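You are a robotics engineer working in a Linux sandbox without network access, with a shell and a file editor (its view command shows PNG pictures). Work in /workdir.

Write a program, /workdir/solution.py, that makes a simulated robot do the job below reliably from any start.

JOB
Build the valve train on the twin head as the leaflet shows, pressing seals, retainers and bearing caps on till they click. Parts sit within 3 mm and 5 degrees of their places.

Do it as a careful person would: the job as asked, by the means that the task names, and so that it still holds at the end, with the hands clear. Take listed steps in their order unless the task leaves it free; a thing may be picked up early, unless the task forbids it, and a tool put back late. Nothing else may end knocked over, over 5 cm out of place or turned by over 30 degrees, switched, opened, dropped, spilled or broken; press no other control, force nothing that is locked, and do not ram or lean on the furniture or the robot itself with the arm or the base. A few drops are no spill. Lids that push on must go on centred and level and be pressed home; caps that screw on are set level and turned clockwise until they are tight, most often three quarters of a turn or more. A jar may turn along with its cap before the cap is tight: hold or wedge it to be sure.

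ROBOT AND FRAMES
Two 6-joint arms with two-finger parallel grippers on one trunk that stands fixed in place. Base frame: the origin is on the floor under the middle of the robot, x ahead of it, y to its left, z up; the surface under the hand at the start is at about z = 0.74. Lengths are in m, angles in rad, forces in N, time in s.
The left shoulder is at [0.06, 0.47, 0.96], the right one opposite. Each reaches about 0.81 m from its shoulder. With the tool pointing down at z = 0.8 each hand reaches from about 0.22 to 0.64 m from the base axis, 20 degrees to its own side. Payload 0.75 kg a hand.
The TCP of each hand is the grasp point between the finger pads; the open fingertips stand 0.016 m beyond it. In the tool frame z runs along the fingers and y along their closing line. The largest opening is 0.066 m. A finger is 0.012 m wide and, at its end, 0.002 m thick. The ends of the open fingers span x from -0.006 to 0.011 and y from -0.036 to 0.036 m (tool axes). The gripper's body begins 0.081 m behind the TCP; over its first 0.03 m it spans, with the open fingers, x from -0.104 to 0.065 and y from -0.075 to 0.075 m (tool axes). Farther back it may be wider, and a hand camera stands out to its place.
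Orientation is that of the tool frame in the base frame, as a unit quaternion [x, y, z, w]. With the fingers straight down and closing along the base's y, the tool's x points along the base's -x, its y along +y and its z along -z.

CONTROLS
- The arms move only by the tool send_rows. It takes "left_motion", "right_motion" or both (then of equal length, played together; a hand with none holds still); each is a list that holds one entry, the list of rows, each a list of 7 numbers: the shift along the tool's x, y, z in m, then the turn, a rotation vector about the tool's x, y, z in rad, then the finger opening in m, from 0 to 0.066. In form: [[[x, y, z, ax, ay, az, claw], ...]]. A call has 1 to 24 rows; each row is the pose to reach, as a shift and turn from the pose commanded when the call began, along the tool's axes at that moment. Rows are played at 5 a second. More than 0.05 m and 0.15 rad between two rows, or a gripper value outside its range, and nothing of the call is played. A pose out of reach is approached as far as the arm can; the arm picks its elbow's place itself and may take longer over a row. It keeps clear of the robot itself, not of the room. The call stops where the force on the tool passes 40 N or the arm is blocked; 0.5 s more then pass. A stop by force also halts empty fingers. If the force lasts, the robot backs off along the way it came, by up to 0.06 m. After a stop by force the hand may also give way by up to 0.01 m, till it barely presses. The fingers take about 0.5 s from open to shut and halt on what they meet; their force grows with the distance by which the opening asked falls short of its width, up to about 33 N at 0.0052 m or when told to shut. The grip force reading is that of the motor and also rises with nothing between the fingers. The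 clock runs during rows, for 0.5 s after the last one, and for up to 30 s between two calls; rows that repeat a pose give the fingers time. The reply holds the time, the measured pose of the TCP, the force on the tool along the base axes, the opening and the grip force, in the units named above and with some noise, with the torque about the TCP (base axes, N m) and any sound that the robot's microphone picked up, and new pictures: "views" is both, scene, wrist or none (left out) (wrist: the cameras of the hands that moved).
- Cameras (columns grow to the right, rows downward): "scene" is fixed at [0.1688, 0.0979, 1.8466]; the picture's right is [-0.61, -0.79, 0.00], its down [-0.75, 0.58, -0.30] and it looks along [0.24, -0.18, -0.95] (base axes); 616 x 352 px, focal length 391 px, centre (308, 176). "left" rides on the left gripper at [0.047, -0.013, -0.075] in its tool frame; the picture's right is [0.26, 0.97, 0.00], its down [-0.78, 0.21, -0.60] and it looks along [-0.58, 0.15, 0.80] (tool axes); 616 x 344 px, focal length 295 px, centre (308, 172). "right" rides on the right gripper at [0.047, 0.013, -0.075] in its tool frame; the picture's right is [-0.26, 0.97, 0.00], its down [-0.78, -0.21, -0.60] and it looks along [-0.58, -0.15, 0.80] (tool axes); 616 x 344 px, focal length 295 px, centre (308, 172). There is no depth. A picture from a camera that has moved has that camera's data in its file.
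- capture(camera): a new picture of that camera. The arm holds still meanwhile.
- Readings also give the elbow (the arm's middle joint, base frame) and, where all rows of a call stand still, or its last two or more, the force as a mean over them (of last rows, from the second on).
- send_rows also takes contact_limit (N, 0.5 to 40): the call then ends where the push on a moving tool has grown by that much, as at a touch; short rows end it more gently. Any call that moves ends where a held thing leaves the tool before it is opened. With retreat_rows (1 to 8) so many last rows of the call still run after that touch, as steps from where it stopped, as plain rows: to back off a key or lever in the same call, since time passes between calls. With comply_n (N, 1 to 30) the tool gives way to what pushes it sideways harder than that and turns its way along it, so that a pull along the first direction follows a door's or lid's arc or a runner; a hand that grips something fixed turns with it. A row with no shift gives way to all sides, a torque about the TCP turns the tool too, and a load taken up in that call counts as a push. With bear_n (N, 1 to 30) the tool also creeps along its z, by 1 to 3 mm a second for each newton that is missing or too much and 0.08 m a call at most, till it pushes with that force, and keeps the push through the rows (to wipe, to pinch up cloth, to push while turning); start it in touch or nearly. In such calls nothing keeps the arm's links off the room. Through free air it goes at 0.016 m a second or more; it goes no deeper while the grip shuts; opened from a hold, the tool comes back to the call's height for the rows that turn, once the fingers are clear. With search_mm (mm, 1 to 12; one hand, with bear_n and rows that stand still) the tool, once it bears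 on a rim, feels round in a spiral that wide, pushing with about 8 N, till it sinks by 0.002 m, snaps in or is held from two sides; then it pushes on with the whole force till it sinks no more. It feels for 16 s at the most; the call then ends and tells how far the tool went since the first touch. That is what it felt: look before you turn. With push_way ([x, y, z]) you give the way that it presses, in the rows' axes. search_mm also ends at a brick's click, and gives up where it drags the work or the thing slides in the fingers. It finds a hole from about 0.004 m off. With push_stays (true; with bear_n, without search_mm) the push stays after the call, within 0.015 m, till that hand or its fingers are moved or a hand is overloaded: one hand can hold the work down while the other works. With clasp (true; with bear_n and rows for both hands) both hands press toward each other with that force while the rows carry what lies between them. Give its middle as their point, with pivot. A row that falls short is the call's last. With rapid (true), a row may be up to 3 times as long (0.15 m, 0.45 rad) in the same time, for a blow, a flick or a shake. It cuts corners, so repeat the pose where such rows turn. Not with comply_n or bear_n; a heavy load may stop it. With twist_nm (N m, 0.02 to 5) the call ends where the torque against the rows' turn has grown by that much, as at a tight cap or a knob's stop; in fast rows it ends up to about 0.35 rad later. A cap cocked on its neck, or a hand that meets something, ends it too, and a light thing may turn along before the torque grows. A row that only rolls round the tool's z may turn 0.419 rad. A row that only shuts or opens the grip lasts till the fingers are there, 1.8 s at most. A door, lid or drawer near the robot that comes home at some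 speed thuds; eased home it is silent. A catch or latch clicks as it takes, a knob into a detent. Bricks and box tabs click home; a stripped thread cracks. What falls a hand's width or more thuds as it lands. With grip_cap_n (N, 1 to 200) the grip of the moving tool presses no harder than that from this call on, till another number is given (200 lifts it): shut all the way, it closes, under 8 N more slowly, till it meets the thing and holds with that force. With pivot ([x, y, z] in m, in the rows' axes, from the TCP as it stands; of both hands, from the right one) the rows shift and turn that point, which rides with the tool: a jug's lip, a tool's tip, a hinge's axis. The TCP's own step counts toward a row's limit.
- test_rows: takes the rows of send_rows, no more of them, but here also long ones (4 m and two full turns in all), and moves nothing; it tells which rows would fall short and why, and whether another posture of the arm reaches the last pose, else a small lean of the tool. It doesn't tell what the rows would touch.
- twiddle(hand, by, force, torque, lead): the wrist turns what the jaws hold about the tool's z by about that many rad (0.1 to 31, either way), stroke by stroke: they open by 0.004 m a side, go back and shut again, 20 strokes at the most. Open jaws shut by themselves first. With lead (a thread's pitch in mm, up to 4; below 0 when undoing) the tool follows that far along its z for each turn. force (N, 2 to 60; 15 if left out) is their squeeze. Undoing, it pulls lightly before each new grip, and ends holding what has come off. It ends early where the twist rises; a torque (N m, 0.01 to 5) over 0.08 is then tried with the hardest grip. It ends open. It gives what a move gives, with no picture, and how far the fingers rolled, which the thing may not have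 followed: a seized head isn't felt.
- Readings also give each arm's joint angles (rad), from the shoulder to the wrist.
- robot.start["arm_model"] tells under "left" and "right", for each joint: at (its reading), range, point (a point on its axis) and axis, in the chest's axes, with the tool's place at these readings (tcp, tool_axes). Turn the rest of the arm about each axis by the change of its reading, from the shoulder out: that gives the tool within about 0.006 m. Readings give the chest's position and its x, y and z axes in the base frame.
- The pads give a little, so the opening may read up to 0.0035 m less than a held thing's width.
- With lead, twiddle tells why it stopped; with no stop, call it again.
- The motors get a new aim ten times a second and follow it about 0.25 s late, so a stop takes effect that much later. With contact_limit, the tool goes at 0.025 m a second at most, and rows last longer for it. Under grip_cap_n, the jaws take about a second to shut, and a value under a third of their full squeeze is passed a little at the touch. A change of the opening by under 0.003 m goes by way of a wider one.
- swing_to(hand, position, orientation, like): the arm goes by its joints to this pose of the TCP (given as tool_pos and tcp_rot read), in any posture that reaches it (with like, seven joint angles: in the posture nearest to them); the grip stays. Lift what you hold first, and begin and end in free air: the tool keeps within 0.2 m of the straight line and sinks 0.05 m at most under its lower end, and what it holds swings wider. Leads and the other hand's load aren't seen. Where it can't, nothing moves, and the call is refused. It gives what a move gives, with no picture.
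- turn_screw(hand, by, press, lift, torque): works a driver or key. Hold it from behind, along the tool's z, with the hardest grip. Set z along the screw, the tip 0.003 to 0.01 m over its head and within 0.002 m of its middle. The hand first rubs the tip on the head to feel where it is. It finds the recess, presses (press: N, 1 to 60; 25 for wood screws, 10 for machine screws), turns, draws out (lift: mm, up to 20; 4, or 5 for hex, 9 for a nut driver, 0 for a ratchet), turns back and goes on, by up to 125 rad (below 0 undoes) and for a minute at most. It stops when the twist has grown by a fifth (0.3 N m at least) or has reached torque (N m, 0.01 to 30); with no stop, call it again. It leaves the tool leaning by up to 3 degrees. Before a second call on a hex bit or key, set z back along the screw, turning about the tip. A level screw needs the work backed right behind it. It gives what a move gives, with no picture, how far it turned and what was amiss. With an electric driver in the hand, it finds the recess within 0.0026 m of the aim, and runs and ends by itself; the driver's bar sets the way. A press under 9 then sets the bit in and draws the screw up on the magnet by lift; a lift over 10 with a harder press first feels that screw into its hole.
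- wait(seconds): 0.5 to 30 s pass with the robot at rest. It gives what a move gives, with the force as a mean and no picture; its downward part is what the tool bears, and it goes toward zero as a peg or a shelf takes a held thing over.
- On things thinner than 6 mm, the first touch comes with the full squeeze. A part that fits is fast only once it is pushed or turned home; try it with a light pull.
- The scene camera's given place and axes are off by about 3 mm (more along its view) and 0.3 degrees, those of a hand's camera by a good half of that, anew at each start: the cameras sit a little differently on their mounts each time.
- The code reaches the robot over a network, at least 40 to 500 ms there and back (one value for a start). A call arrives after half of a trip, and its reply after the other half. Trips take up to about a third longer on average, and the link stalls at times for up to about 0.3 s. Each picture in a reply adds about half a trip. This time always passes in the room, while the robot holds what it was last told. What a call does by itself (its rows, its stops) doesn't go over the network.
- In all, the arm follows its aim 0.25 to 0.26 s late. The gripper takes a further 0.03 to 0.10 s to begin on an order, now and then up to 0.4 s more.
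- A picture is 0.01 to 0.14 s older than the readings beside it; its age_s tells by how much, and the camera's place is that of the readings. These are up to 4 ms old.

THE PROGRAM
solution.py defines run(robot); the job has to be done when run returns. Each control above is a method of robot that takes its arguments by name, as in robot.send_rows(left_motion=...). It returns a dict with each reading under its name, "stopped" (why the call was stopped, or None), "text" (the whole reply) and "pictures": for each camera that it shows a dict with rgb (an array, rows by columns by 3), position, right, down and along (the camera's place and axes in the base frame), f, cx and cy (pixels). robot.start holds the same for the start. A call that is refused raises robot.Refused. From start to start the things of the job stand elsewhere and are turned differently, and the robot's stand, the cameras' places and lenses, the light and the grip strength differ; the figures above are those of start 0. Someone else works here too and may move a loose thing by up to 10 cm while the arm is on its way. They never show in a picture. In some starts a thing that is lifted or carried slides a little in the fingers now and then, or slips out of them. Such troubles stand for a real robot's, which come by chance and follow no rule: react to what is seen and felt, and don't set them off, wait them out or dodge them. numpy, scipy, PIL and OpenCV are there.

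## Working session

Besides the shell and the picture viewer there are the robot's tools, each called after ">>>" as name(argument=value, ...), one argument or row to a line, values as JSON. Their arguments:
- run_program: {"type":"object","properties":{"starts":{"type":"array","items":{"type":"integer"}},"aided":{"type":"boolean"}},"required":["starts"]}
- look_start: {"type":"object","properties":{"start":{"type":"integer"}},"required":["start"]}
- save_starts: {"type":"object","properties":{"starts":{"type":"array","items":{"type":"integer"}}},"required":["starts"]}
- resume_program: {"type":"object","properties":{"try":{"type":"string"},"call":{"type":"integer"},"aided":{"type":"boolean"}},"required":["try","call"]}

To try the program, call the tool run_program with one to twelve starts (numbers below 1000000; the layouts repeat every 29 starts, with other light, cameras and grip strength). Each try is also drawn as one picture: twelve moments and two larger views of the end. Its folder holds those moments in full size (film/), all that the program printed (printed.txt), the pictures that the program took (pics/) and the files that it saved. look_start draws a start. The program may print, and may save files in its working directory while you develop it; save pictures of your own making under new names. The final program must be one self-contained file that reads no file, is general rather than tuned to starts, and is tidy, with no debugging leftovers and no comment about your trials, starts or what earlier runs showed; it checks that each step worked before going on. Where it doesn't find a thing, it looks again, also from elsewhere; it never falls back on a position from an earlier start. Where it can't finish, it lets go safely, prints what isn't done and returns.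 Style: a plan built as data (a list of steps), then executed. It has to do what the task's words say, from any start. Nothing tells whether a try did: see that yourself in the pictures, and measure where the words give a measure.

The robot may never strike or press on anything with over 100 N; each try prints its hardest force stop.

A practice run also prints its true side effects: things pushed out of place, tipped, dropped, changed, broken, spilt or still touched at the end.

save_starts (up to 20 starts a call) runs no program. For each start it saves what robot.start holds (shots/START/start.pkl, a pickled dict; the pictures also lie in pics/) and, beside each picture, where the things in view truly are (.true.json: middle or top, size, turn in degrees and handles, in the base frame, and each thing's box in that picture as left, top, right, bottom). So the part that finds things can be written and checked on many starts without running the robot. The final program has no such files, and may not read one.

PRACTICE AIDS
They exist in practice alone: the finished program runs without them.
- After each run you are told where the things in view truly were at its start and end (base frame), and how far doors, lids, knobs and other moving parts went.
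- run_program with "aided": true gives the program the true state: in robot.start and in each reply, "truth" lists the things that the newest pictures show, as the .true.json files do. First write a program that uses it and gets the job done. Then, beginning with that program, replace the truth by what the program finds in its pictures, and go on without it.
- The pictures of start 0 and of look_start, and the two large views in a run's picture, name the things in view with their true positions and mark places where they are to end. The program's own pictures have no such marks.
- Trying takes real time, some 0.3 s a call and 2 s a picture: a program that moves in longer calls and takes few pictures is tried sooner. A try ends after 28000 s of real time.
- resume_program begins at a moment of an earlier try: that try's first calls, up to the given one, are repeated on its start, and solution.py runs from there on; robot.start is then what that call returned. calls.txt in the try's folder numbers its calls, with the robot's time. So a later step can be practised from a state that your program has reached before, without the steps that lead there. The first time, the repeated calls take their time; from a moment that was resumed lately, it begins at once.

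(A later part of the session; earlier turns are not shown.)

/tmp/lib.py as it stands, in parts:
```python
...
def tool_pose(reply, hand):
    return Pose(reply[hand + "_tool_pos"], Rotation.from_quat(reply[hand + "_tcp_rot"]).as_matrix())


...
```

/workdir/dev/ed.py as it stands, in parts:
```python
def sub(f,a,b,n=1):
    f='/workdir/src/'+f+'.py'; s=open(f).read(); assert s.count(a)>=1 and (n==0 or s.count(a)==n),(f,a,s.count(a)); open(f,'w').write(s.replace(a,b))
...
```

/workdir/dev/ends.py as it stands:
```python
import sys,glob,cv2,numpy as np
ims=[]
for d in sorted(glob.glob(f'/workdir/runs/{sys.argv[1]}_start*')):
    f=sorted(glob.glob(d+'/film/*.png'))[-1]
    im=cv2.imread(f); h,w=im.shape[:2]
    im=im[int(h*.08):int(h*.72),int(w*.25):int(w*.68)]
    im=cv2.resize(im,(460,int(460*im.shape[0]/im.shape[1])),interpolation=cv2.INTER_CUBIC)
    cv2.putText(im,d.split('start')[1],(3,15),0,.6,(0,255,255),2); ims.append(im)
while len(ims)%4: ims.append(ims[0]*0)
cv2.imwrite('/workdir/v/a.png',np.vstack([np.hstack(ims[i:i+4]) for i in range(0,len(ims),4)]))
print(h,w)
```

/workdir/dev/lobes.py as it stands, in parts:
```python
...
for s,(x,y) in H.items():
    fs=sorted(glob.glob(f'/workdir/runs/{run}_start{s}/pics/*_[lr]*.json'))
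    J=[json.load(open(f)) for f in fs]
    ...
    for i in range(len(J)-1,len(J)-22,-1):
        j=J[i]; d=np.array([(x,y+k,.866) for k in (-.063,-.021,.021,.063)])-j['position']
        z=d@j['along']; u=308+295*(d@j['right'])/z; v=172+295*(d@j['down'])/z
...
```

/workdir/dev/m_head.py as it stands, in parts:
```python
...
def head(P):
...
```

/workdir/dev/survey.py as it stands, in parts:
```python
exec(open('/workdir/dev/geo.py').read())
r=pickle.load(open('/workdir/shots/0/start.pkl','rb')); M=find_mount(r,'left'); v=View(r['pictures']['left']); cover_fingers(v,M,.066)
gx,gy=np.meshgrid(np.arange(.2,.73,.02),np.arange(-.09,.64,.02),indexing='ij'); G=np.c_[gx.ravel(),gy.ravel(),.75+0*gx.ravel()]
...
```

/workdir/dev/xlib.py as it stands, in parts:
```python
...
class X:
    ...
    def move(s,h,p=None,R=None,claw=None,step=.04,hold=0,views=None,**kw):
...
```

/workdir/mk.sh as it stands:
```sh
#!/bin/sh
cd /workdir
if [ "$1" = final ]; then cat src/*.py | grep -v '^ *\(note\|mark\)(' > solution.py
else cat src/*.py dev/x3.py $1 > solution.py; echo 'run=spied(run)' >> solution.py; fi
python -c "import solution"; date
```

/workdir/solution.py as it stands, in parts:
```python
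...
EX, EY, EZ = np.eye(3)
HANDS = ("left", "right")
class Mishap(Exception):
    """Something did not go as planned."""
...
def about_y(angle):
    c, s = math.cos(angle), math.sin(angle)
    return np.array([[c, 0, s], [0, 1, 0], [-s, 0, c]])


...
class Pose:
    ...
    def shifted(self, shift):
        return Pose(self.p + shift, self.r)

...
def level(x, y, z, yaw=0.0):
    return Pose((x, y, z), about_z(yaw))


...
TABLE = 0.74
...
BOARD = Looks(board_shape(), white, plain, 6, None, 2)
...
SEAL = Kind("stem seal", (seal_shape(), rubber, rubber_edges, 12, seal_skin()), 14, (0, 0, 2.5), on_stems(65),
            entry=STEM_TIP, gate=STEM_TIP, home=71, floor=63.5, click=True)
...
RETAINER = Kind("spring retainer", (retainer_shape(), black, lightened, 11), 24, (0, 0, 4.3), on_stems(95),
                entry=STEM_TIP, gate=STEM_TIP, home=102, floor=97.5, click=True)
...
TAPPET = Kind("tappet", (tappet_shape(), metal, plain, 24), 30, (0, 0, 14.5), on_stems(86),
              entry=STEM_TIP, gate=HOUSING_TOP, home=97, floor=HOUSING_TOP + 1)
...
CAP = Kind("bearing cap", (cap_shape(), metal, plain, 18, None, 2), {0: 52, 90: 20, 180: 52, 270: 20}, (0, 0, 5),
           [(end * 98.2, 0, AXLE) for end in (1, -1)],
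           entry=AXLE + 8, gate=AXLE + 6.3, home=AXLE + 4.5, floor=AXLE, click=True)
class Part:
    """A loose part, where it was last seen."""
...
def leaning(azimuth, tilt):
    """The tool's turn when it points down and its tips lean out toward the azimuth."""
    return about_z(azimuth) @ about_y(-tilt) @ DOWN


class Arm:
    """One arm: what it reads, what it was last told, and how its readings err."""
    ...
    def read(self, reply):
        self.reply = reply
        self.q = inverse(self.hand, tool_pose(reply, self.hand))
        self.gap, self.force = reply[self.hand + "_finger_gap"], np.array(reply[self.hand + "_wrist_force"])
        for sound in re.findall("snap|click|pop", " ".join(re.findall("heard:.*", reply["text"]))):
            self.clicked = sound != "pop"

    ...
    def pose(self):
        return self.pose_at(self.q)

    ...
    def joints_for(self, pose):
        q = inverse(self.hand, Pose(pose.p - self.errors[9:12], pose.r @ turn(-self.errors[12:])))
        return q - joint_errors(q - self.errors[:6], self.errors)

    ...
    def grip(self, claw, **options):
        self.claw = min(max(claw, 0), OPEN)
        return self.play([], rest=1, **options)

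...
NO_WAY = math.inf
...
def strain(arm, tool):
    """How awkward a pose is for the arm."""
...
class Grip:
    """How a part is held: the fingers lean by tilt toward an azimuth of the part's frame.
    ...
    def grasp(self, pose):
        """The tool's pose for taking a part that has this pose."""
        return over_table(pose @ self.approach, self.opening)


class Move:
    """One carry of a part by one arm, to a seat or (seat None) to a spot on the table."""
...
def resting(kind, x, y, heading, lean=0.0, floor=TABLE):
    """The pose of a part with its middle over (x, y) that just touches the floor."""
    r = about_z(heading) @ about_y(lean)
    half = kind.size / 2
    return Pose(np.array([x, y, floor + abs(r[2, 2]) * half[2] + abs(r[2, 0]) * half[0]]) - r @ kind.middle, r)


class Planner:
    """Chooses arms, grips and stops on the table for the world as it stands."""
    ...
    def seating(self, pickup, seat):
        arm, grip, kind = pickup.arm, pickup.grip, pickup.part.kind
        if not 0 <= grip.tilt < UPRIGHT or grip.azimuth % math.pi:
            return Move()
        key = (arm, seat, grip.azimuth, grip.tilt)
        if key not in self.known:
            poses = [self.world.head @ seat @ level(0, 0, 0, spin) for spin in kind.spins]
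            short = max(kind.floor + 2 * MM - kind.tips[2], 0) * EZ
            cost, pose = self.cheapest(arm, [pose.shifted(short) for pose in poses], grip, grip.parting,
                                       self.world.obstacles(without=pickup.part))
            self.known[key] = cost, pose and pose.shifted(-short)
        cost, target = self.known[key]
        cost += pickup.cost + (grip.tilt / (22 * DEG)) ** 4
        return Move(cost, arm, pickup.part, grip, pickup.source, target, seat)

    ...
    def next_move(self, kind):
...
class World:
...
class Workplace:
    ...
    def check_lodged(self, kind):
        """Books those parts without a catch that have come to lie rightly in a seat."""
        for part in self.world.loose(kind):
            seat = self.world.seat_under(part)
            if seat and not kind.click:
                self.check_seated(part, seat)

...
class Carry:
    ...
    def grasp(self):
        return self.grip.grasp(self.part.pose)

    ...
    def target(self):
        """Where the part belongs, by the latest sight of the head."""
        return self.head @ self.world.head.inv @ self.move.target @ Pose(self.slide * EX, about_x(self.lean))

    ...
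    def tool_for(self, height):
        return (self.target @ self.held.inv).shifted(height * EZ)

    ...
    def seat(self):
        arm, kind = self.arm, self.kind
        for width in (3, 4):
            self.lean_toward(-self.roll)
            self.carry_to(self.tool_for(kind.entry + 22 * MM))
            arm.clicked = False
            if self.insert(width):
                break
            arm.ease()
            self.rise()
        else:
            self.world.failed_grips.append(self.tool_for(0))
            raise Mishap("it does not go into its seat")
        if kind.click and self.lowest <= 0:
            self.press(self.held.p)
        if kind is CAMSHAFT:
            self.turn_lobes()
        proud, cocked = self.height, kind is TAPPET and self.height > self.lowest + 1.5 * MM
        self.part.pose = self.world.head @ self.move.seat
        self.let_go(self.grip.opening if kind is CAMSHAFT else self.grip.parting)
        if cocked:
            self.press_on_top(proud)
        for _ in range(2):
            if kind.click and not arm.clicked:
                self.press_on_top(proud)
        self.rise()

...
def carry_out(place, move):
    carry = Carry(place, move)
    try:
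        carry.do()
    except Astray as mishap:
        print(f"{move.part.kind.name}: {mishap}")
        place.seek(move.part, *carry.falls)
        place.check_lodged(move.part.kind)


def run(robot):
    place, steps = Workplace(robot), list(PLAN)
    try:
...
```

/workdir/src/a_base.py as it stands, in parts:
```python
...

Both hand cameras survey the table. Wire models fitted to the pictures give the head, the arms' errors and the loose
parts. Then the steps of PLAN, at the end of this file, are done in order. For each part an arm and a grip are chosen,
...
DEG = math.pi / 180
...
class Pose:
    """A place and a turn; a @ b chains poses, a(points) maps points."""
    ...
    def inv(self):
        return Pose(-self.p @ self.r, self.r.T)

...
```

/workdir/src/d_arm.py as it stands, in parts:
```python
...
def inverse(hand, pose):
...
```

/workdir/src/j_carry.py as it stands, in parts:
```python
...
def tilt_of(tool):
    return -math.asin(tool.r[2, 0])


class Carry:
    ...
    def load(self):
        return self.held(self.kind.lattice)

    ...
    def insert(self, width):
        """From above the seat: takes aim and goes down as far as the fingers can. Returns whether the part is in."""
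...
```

```bash
cd /workdir; export OMP_NUM_THREADS=1; cat > dev/qs.py <<'E'
import sys,json,pickle,numpy as np
sys.path.insert(0,'/workdir'); from solution import *
run=sys.argv[1].replace('_','_start')
for n in sys.argv[2:]:
    hand=dict(l='left',r='right')[n[-1]]
    j=json.load(open(f'/workdir/runs/{run}/pics/{int(n[:-1]):03d}_{hand}.json'))
    st=pickle.load(open('/workdir/shots/0/start.pkl','rb')); p=st['pictures'][hand]
    cam=lambda p: Pose(np.array(p['position']),np.array([p['right'],p['down'],p['along']]).T)
    m=tool_pose(st,hand).inv@cam(p); t=cam(j)@m.inv
    print(n,np.round(t.p,3),'tilt %.1f'%(tilt_of(t)/DEG),'q',np.round(inverse(hand,t),2))
E
python dev/qs.py 028_146 116l 117l 123l 126l 141l 160l 178l 193l 209l 29r 31r 60r 61r
for s in 143 145; do python - <<E
import glob,json,numpy as np
o=[]
for f in sorted(glob.glob('/workdir/runs/028_start$s/pics/*_[lr]*.json')):
    n=int(f.split('/')[-1][:3])
    if 17<n<(330 if $s==143 else 170):
        j=json.load(open(f)); o.append(f.split('/')[-1][:5]+'(%.2f,%.2f,%.2f)'%tuple(j['position']))
print($s,' '.join(o))
E
done
```

```text
116l [0.263 0.198 0.824] tilt 8.0 q [-0.87  0.29  2.05 -0.12  0.91  2.32]
117l [0.249 0.199 0.775] tilt 7.6 q [-0.91  0.4   2.1  -0.13  0.75  2.3 ]
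123l [0.435 0.024 0.888] tilt -0.6 q [-0.86  1.    0.52 -0.05  1.63 -0.05]
126l [0.25  0.199 0.819] tilt 4.3 q [-0.93  0.27  2.11 -0.06  0.84  2.22]
141l [0.434 0.025 0.889] tilt -0.0 q [-0.86  0.97  0.57 -0.05  1.6  -0.05]
160l [0.433 0.023 0.888] tilt -0.0 q [-0.86  0.97  0.57 -0.05  1.59 -0.05]
178l [0.431 0.028 0.878] tilt -2.4 q [-0.86  1.    0.55 -0.05  1.63 -0.05]
193l [0.433 0.024 0.885] tilt -1.3 q [-0.86  1.01  0.52 -0.05  1.64 -0.05]
209l [0.433 0.026 0.885] tilt -1.1 q [-0.86  0.99  0.55 -0.04  1.62 -0.05]
29r [ 0.427 -0.032  0.889] tilt 3.8 q [0.87 0.82 0.87 0.01 1.39 0.14]
31r [ 0.427 -0.029  0.876] tilt 3.5 q [0.87 0.84 0.86 0.02 1.37 0.15]
60r [ 0.429 -0.074  0.887] tilt 13.2 q [0.82 0.57 1.34 0.01 1.   0.09]
61r [ 0.426 -0.072  0.875] tilt 14.4 q [0.82 0.57 1.38 0.03 0.93 0.08]
143 020_r(0.32,0.02,0.88) 022_r(0.33,0.04,0.83) 028_r(0.41,-0.10,0.95) 029_r(0.40,-0.10,0.93) 050_l(0.38,0.18,0.89) 051_l(0.40,0.16,0.84) 057_l(0.43,0.06,0.94) 059_l(0.43,0.06,0.94) 077_l(0.52,0.12,0.86) 079_l(0.55,0.11,0.82) 083_l(0.40,-0.00,0.93) 085_l(0.40,-0.00,0.92) 107_l(0.35,0.44,0.89) 109_l(0.34,0.41,0.85) 115_l(0.43,0.16,0.83) 123_r(0.31,0.02,0.88) 124_r(0.33,0.03,0.83) 130_r(0.45,-0.18,0.95) 131_r(0.44,-0.18,0.93) 152_r(0.26,0.02,0.91) 153_r(0.27,0.04,0.86) 161_r(0.43,-0.15,0.97) 162_r(0.42,-0.15,0.96) 173_r(0.42,-0.15,0.93) 188_r(0.35,-0.19,0.99) 190_l(0.39,0.36,0.91) 192_l(0.41,0.35,0.86) 197_l(0.42,0.04,0.97) 198_l(0.43,0.04,0.96) 208_l(0.41,0.06,0.94) 210_l(0.46,0.35,0.92) 217_l(0.39,0.36,0.91) 218_l(0.42,0.35,0.86) 222_l(0.42,0.04,0.97) 223_l(0.42,0.04,0.95) 235_l(0.43,0.04,0.92) 247_l(0.35,0.09,0.98) 248_l(0.40,0.54,0.89) 249_l(0.40,0.52,0.85) 254_l(0.42,0.02,0.96) 256_l(0.43,0.02,0.95) 265_l(0.43,0.02,0.92) 278_l(0.35,0.05,0.98) 279_l(0.59,0.30,0.87) 280_l(0.61,0.29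,0.83) 285_l(0.41,-0.01,0.94) 286_l(0.42,-0.01,0.93) 298_l(0.42,-0.01,0.90) 300_l(0.62,0.29,0.88) 307_l(0.58,0.30,0.87) 308_l(0.62,0.29,0.84) 313_l(0.42,-0.01,0.94) 314_l(0.42,-0.01,0.93) 325_l(0.42,-0.01,0.90)
145 020_r(0.27,-0.14,0.89) 022_r(0.28,-0.13,0.85) 028_r(0.43,-0.14,0.96) 029_r(0.43,-0.14,0.94) 049_r(0.26,0.04,0.89) 051_r(0.26,0.06,0.84) 057_r(0.42,-0.11,0.95) 059_r(0.26,0.06,0.88) 067_r(0.25,0.04,0.89) 068_r(0.26,0.06,0.84) 074_r(0.42,-0.11,0.95) 075_r(0.42,-0.11,0.94) 100_l(0.52,0.27,0.88) 101_l(0.55,0.26,0.83) 107_l(0.43,0.03,0.94) 108_l(0.43,0.03,0.93) 126_l(0.31,0.27,0.89) 127_l(0.31,0.28,0.84) 134_l(0.43,0.06,0.95) 136_l(0.43,0.06,0.94) 152_l(0.42,0.31,0.91) 153_l(0.44,0.30,0.86) 159_l(0.42,0.05,0.97) 160_l(0.42,0.05,0.96)
```

```bash
cd /workdir; export OMP_NUM_THREADS=1; cat dev/ed.py; python - <<'E'
exec(open('/workdir/dev/ed.py').read())
sub('e_space','''            self.known[key] = cost, pose and pose.shifted(-short)
''','''            if pose and not kind.large:
                # A small part may turn a little in the fingers, and the arm must still reach then.
                tool = grip.grasp(pose).shifted(0.03 * EZ)
                cost += 2 * (strain(arm, tool @ Pose(r=about_y(-5 * DEG))) == NO_WAY)
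            self.known[key] = cost, pose and pose.shifted(-short)
''')
sub('j_carry','''            self.world.failed_grips.append(self.tool_for(0))
            raise Mishap("it does not go into its seat")''','''            raise Mishap("it does not go into its seat")''')
sub('k_plan','''        place.check_lodged(move.part.kind)
''','''        place.check_lodged(move.part.kind)
    except Mishap:
        place.world.failed_grips += [move.grip.grasp(pose) for pose in (move.source, move.target)]
        raise
''')
E
./mk.sh; python - <<'E'
import sys; sys.path.insert(0,'/workdir')
from solution import *
t=Pose(r=leaning(0.3,10*DEG)); print(tilt_of(t)/DEG, tilt_of(t@Pose(r=about_y(-5*DEG)))/DEG)
E
sed -n 1,109p src/g_world.py | grep -n "def \|self\.[a-z_]* = " | head -40
```

```text
def sub(f,a,b,n=1):
    f='/workdir/src/'+f+'.py'; s=open(f).read(); assert s.count(a)>=1 and (n==0 or s.count(a)==n),(f,a,s.count(a)); open(f,'w').write(s.replace(a,b))
def cut(f,a,z,b):
    """replace from a up to (not including) z"""
    f='/workdir/src/'+f+'.py'; s=open(f).read(); assert s.count(a)==1,(f,a,s.count(a)); i=s.index(a); j=s.index(z,i+1) if z else len(s); open(f,'w').write(s[:i]+b+s[j:])
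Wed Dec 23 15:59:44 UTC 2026
10.0 14.999999999999998
5:def stand_shape():
12:def top_at(x, y, bodies):
25:    def __init__(self):
26:        self.head = self.table = None
27:        self.fixtures = []
28:        self.keep_out = [(stand_shape(), level(0, 0, TABLE))]
29:        self.parts = []
30:        self.seated = []
31:        self.dropped = set()
32:        self.phantoms = []
33:        self.misfits = []
34:        self.failed_grips = []
36:    def loose(self, kind):
39:    def on_head(self, part):
42:    def belief(self, part):
51:    def leniency(self, part):
55:    def free_seats(self, kind):
58:    def seat_under(self, part):
66:    def book_seated(self, part, seat):
69:        self.parts = [other for other in self.parts if self.free_seats(other.kind)]
71:    def assembly(self):
75:    def fixed(self):
78:    def bodies(self, without=None):
81:    def obstacles(self, without=None):
84:    def floor(self, x, y):
88:    def free_spots(self, part, away_from=None):
```

```bash
cd /workdir; export OMP_NUM_THREADS=1; python - <<'E'
exec(open('/workdir/dev/ed.py').read())
sub('e_space','about_y(-5 * DEG))) == NO_WAY','about_y(5 * DEG))) == NO_WAY')
E
./mk.sh; sed -n 24,109p src/g_world.py; grep -n "world.table\|world.fixtures" src/*.py
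```

```text
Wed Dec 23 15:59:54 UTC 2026
class World:
    def __init__(self):
        self.head = self.table = None
        self.fixtures = []
        self.keep_out = [(stand_shape(), level(0, 0, TABLE))]
        self.parts = []
        self.seated = []
        self.dropped = set()
        self.phantoms = []
        self.misfits = []
        self.failed_grips = []

    def loose(self, kind):
        return [part for part in self.parts if part.kind is kind]

    def on_head(self, part):
        return top_at(*part.middle[:2], [(HEAD, self.head)]) > TABLE

    def belief(self, part):
        """A part's score, lowered where the eye has been deceived, among the head's many edges and in a seated twin."""
        deceived = sum(kind is part.kind and norm(place - part.middle) < 0.012 for kind, place in self.phantoms)
        on_block = self.floor(*part.middle[:2]) > TABLE + 8 * MM
        ends = self.head.inv(part.pose(part.kind.core(np.array([0.7, 0.7, 0.9]))))
        buried = on_block and any(kind.shape.distance(seat.inv(ends)).min() < -4 * MM for kind, seat in self.seated
                                  if kind is part.kind)
        return part.score * (0.9 ** deceived if part.kind.large else 0.6 ** (deceived + buried) * 0.8 ** on_block)

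    def leniency(self, part):
        """Less is asked of the sight of a part that has fallen over: the mat is mirrored in its flanks."""
        return 0.6 if part.lean > UPRIGHT and self.floor(*part.middle[:2]) < TABLE + 8 * MM else 1

    def free_seats(self, kind):
        return [seat for seat in kind.seats if (kind, seat) not in self.seated]

    def seat_under(self, part):
        """The free seat in or just over which a part has lodged, if it has."""
        for seat in self.free_seats(part.kind) if part.kind in self.dropped else ():
            off = part.like(self.head @ seat).step_from(self.head @ seat)
            if norm(off[:2]) < 6 * MM and -4 * MM < off[2] < 25 * MM and norm(off[3:]) < 20 * DEG:
                return seat
        return None

    def book_seated(self, part, seat):
        self.parts.remove(part)
        self.seated.append((part.kind, seat))
        self.parts = [other for other in self.parts if self.free_seats(other.kind)]

    def assembly(self):
        """The head and what has been seated on it, in the head's frame."""
        return [(HEAD, Pose())] + [(kind.shape, seat) for kind, seat in self.seated]

    def fixed(self):
        return self.fixtures + [(shape, self.head @ seat) for shape, seat in self.assembly() if self.head]

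    def bodies(self, without=None):
        return self.fixed() + [(part.kind.shape, part.pose) for part in self.parts if part is not without]

    def obstacles(self, without=None):
        return self.keep_out + self.bodies(without)

    def floor(self, x, y):
        """The height on which something would come to lie at these places."""
        return top_at(x, y, self.fixed())

    def free_spots(self, part, away_from=None):
        """Spots spread over the mat where the part has room, the middle ones first, each with the headings that fit."""
        kind, bodies = part.kind, self.obstacles(without=part)
        grid = np.array([(x, y) for x in np.arange(0.25, 0.6, 0.015) for y in np.arange(-0.45, 0.46, 0.015)])
        along = np.linspace(-1, 1, 9) * max(kind.size[0] - kind.size[1], 0) / 2
        radius = max(kind.size[1], kind.size[2] * kind.round) / 2
        room = []
        for heading in HEADINGS[:8] if along.any() else HEADINGS[:1]:
            spine = grid[:, None] + along[:, None] * (math.cos(heading), math.sin(heading))
            points = np.concatenate([spine, np.full(spine.shape[:2] + (1,), TABLE + 3 * MM)], 2)
            inside = np.minimum(spine - self.table[0], self.table[1] - spine).min((1, 2))
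            room.append(np.minimum(clearance(points, radius, bodies), inside - radius - 0.03))
        room = np.resize(room, (len(HEADINGS), len(grid))).T
        worth = np.minimum(room.max(1), 0.03) - 0.02 * abs(grid[:, 1])
        shunned = 0.14 + kind.size[0] / 2 if away_from else 0.04 * (part.lean < UPRIGHT)
        worth[(room.max(1) < 12 * MM) | (np.linalg.norm(grid - (away_from or part).middle[:2], axis=1) < shunned)] = -1
        spots = []
        while len(spots) < 24 and worth.max() > -1:
            i = worth.argmax()
            spots.append((*grid[i], HEADINGS[room[i] >= 12 * MM]))
            worth[np.linalg.norm(grid - grid[i], axis=1) < 0.09] = -1
        return spots
src/i_place.py:122:        world.fixtures += [(BOARD.shape, level(*b.pose.p[:2], TABLE, b.pose.yaw)) for b in find(BOARD, views, world, 1)]
src/i_place.py:123:        world.table = find_table(views, world)
src/i_place.py:124:        note("table", world.table / MM)
src/i_place.py:127:        for rest in cradled or find(REST, views, world, 1, world.table + np.outer((1, -1), (0.02, 0.02))):
src/i_place.py:128:            world.fixtures.append((REST.shape, level(*rest.pose.p[:2], TABLE, rest.pose.yaw)))
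```

```bash
cd /workdir; export OMP_NUM_THREADS=1; cat > dev/t_reach.py <<'E'
import sys,time,pickle; sys.path.insert(0,'/workdir')
from solution import *
class R: start=pickle.load(open('/workdir/shots/1/start.pkl','rb'))
arms=[Arm(R,h) for h in HANDS]
def world(hx,hy):
    w=World(); w.head=level(hx,hy,TABLE,-math.pi/2); w.table=np.array([[.19,-.7],[.8,.7]]); return w
def show(m):
    if not m: return 'None'
    t=m.grip.grasp(m.target); s=m.grip.grasp(m.source)
    return '%s tilt %.0f cost %.1f %s q2 %.2f az %.0f | src az %.0f'%(m.arm.hand,m.grip.tilt/DEG,m.cost,'seat' if m.seat else 'stage %s'%np.round(m.target.p[:2],2),m.arm.joints_for(t.shifted(.06*EZ))[2],math.atan2(-t.r[1,0],-t.r[0,0])/DEG,math.atan2(-s.r[1,0],-s.r[0,0])/DEG)
w=world(.425,-.05); w.fixtures=[(BOARD.shape,level(.395,.25,TABLE,-math.pi/2))]
seats=sorted(SEAL.seats,key=lambda s:(w.head@s).p[1]); w.seated=[(SEAL,s) for s in seats[:3]]
w.parts=[Part(SEAL,resting(SEAL,.245,.185,0))]
for i in range(7):
    t=time.time(); m=Planner(arms,w).next_move(SEAL); print(i,show(m),'%.1fs'%(time.time()-t))
    w.failed_grips+=[m.grip.grasp(p) for p in (m.source,m.target)]
# which tilts reach each seat with the margin
for kind in (SEAL,RETAINER,TAPPET,CAP):
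  for hx,hy in ((.475,0),(.475,-.05),(.425,0),(.425,-.05)):
    w=world(hx,hy); P=Planner(arms,w); part=Part(kind,resting(kind,.3,.3,0)); out=[]
    for seat in kind.seats:
        row=[]
        for tilt in (4,13,20,26):
            row.append(min(P.seating(Move(0,a,part,Grip(kind,0,tilt*DEG)),seat).cost for a in arms))
        out.append('/'.join('%.1f'%c for c in row))
    print(kind.name,hx,hy,*out,sep='  ')
E
python dev/t_reach.py
```

```text
0 left tilt 13 cost 1.3 seat q2 1.03 az -60 | src az 180 0.2s
1 left tilt 4 cost 3.9 seat q2 0.64 az -0 | src az 15 0.3s
2 left tilt 4 cost 4.4 seat q2 0.60 az -120 | src az -165 0.4s
3 left tilt 13 cost 6.8 seat q2 0.62 az 30 | src az 150 0.4s
4 left tilt -25 cost 2.5 stage [0.33 0.08] q2 1.18 az -113 | src az -0 2.6s
5 left tilt -12 cost 4.7 stage [0.33 0.08] q2 1.36 az -113 | src az -30 2.2s
6 left tilt 48 cost 5.1 stage [0.33 0.08] q2 1.22 az 45 | src az 180 2.1s
stem seal  0.475  0  0.5/0.7/1.4/2.8  inf/0.6/1.3/2.7  inf/0.6/1.3/2.7  0.5/0.7/1.4/2.8
stem seal  0.475  -0.05  inf/2.7/1.3/2.7  inf/0.6/1.3/2.7  0.5/0.6/1.3/2.7  0.5/0.7/1.4/2.8
stem seal  0.425  0  0.5/0.7/1.4/2.7  0.5/0.7/1.3/2.8  0.5/0.7/1.3/2.8  0.5/0.7/1.4/2.7
stem seal  0.425  -0.05  2.5/0.7/1.3/2.7  0.5/0.7/1.3/2.8  0.5/0.6/1.3/2.8  0.5/0.7/1.4/2.8
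spring retainer  0.475  0  2.0/0.1/0.7/2.0  inf/2.1/0.7/2.0  inf/2.1/0.7/2.0  2.0/0.1/0.7/2.0
spring retainer  0.475  -0.05  inf/2.2/0.7/2.0  inf/0.1/0.7/2.0  0.0/0.1/0.7/2.0  0.0/0.1/0.7/2.0
spring retainer  0.425  0  0.0/0.1/0.7/2.0  2.0/0.1/0.7/2.0  2.0/0.1/0.7/2.0  0.0/0.1/0.7/2.0
spring retainer  0.425  -0.05  2.1/0.2/0.7/2.0  0.0/0.1/0.7/2.0  0.0/0.1/0.7/2.0  0.0/0.1/0.7/2.1
tappet  0.475  0  2.0/0.1/0.7/2.0  inf/2.1/0.7/2.0  inf/2.1/0.7/2.0  2.0/0.1/0.7/2.0
tappet  0.475  -0.05  inf/2.2/0.7/2.0  inf/0.1/0.7/2.0  2.0/0.1/0.7/2.0  0.0/0.1/0.7/2.0
tappet  0.425  0  0.0/0.1/0.7/2.0  2.0/0.1/0.7/2.0  2.0/0.1/0.7/2.0  0.0/0.1/0.7/2.0
tappet  0.425  -0.05  2.1/0.2/0.7/2.0  0.0/0.1/0.7/2.0  0.0/0.1/0.7/2.0  0.0/0.1/0.7/2.0
bearing cap  0.475  0  0.1/0.3/0.9/2.3  0.1/0.3/0.9/2.3
bearing cap  0.475  -0.05  0.2/0.3/1.0/2.3  inf/0.3/0.9/2.2
bearing cap  0.425  0  0.1/0.3/0.9/2.3  0.1/0.3/0.9/2.3
bearing cap  0.425  -0.05  0.2/0.3/1.0/2.3  0.1/0.3/0.9/2.2
```

```bash
cd /workdir; python - <<'E'
import glob,re,collections
S=collections.defaultdict(lambda:[0,0,0,collections.Counter()])
for f in sorted(glob.glob('runs/0*/notes.txt')):
    r=int(f[5:8])
    if r<17 or r in (25,26): continue
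    cur=None
    for l in open(f):
        m=re.match(r'\[(\d+) (\d+)s\] == (.*?) (left|right) cost \S+ tilt (\S+) .* to \[(.*)\]',l)
        if m:
            to=[float(x) for x in m[6].split()]
            seat=abs(to[1])<0.01
            cur=(m[3],round(float(m[5]))) if seat else None
            if cur: S[cur][0]+=1
        elif cur and ('MISHAP' in l or 'ASTRAY' in l):
            S[cur][3][l.split('] ')[1].strip()[7:32]]+=1
        elif cur and '] felt' in l: S[cur][1]+=1
for k in sorted(S): print(k,S[k][0],'felt',S[k][1],dict(S[k][3]))
E
```

```text
('bearing cap', -12) 1 felt 0 {}
('bearing cap', 4) 57 felt 0 {'it has slipped out of the': 1}
('bearing cap', 13) 28 felt 1 {}
('bearing cap', 20) 8 felt 1 {'the arm was stopped on it': 3}
('bearing cap', 26) 11 felt 0 {'it is not where it was se': 1}
('bearing cap', 40) 1 felt 0 {}
('cam housing', 4) 30 felt 0 {'it has slipped out of the': 3}
('cam housing', 13) 16 felt 0 {}
('cam housing', 20) 4 felt 0 {}
('cam housing', 32) 1 felt 0 {}
('camshaft', 4) 25 felt 0 {'it is not home in its sea': 1}
('camshaft', 13) 32 felt 0 {'the arm was stopped on it': 3, 'the fingers did not close': 1, 'it is not where it was se': 3, 'it is not home in its sea': 2, 'it has slipped out of the': 2}
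('camshaft', 20) 1 felt 0 {'the fingers did not close': 1}
('camshaft', 26) 4 felt 1 {'it is not home in its sea': 1, 'it has slipped out of the': 1}
('spring retainer', -12) 1 felt 0 {}
('spring retainer', 4) 100 felt 0 {'it has gone from under th': 1, 'it is not where it was se': 2, 'the fingers did not close': 1, 'it has slipped out of the': 1}
('spring retainer', 13) 64 felt 0 {'it has slipped out of the': 1}
('spring retainer', 20) 16 felt 0 {'it has slipped out of the': 1}
('spring retainer', 26) 21 felt 0 {'it has slipped out of the': 1}
('spring retainer', 32) 14 felt 0 {}
('spring retainer', 48) 1 felt 0 {}
('stem seal', -45) 1 felt 0 {'the fingers met something': 1}
('stem seal', -43) 1 felt 0 {}
('stem seal', -12) 3 felt 0 {}
('stem seal', 4) 107 felt 15 {'it is not where it was se': 2, 'it has shifted too far in': 1, 'it has gone from under th': 3}
('stem seal', 13) 71 felt 1 {'it is not where it was se': 1, 'it has gone from between ': 1, 'it has gone from under th': 2}
('stem seal', 20) 31 felt 0 {}
('stem seal', 26) 9 felt 0 {}
('stem seal', 32) 1 felt 1 {}
('tappet', -12) 4 felt 0 {}
('tappet', 4) 106 felt 19 {'it has slipped out of the': 4, 'the fingers did not close': 1, 'it does not go into its s': 6, 'it is not where it was se': 6}
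('tappet', 13) 43 felt 6 {'the fingers met something': 1, 'it has gone from between ': 1, 'it has slipped out of the': 1, 'it does not go into its s': 1}
('tappet', 20) 35 felt 1 {'it is not where it was se': 1, 'the fingers did not close': 1, 'it has slipped out of the': 1}
('tappet', 26) 31 felt 6 {'it is not home in its sea': 1, 'it has slipped out of the': 3}
('tappet', 32) 14 felt 2 {'it has slipped out of the': 1}
('tappet', 40) 3 felt 0 {}
('tappet', 48) 2 felt 0 {}
('valve spring', 4) 77 felt 0 {'it has gone from between ': 1, 'it is not where it was se': 1, 'it has gone from under th': 1}
('valve spring', 13) 67 felt 0 {'it is not where it was se': 2, 'it has shifted too far in': 3, 'it does not go into its s': 1}
('valve spring', 20) 25 felt 0 {'it has shifted too far in': 1}
('valve spring', 26) 18 felt 1 {'it has gone from between ': 1}
('valve spring', 32) 22 felt 1 {'the fingers met something': 1}
```

```bash
cd /workdir; python - <<'E'
import glob,re,collections
C=collections.Counter()
for f in sorted(glob.glob('runs/0*/notes.txt')):
    r=int(f[5:8])
    if r<19: continue
    streak=0; open_=False; first=None
    for l in open(f):
        if '] == ' in l:
            if open_:
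                streak+=1
            else:
                if streak: C[streak]+=1
                if streak>1: print(f,streak,first[:90])
                streak=0; first=l.strip()
            open_=True
        elif '] mouth' in l or 'ASTRAY' in l or 'MISHAP' in l: open_=False
print(C)
E
export OMP_NUM_THREADS=1; python dev/ends.py 028
```

```text
runs/025_start214/notes.txt 5 [293 564s] == valve spring right cost 0.89 tilt 13.0 0.17(472,-57,99|2) to [21.  0. 62.]
runs/025_start214/notes.txt 2 [333 797s] == valve spring right cost 1.27 tilt 20.0 0.25(475,-127,83|38) to [21.  0. 62.]
runs/025_start218/notes.txt 7 [111 270s] == stem seal left cost 3.84 tilt -37.66 0.44(503,145,6|70) to [32.5  1.5 74. ]
runs/025_start221/notes.txt 4 [593 1236s] == tappet right cost 25.73 tilt -135.0 0.61(425,134,113|179) to [ 46.  -39.3  
runs/025_start221/notes.txt 4 [630 1432s] == tappet left cost 2.59 tilt 13.0 0.45(429,31,114|0) to [-63.   0.  86.]
runs/025_start221/notes.txt 7 [727 1955s] == tappet left cost 1.44 tilt 4.0 0.68(417,39,116|1) to [-63.   0.  86.]
runs/025_start221/notes.txt 3 [773 2194s] == tappet left cost 2.94 tilt 20.0 0.56(437,-14,113|6) to [-63.   0.  86.]
runs/025_start223/notes.txt 3 [385 678s] == spring retainer left cost 2.19 tilt 13.0 0.64(301,342,11|0) to [-21.   0.  9
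runs/025_start224/notes.txt 2 [93 186s] == stem seal left cost 5.31 tilt -41.25 0.35(384,379,7|88) to [58.  22.5 74. ]
runs/025_start224/notes.txt 2 [785 1520s] == bearing cap left cost 20.49 tilt 77.83 0.32(404,41,72|90) to [43.6 45.  75.
runs/025_start225/notes.txt 3 [566 1043s] == tappet right cost 1.49 tilt 4.0 0.53(424,-52,114|1) to [63.  0. 86.]
Counter({1: 31, 2: 3, 3: 3, 7: 2, 4: 2, 5: 1})
400 640
```

View /workdir/v/a.png

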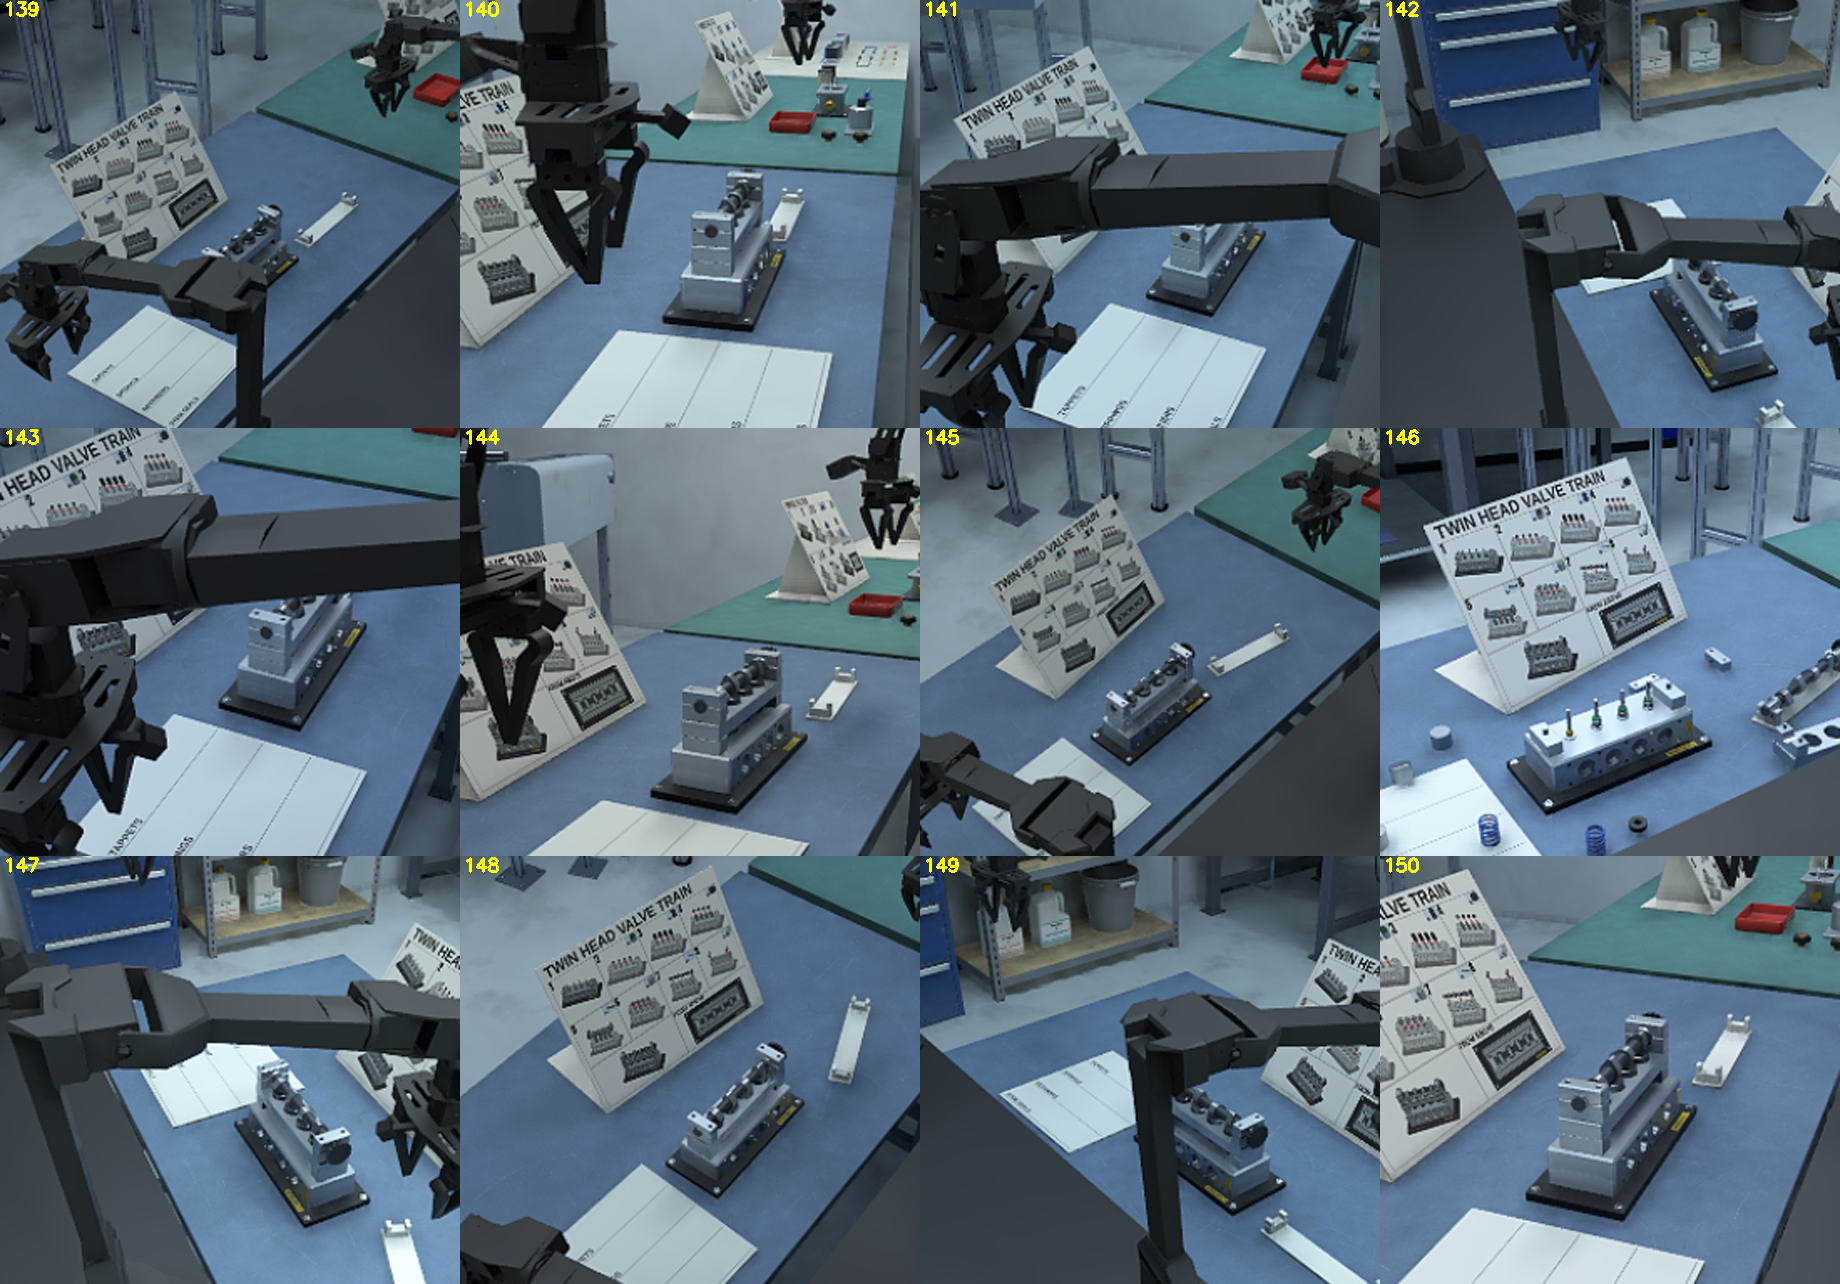

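```bash
cd /workdir; export OMP_NUM_THREADS=1; ./mk.sh final; diff old/final_027.py solution.py; cp solution.py old/final_029.py; rm -rf old/src11; cp -r src old/src11
```

```text
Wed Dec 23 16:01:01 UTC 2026
1281a1282,1285
>             if pose and not kind.large:
>                 # A small part may turn a little in the fingers, and the arm must still reach then.
>                 tool = grip.grasp(pose).shifted(0.03 * EZ)
>                 cost += 2 * (strain(arm, tool @ Pose(r=about_y(5 * DEG))) == NO_WAY)
2514d2517
<             self.world.failed_grips.append(self.tool_for(0))
2582a2586,2588
>     except Mishap:
>         place.world.failed_grips += [move.grip.grasp(pose) for pose in (move.source, move.target)]
>         raise
```

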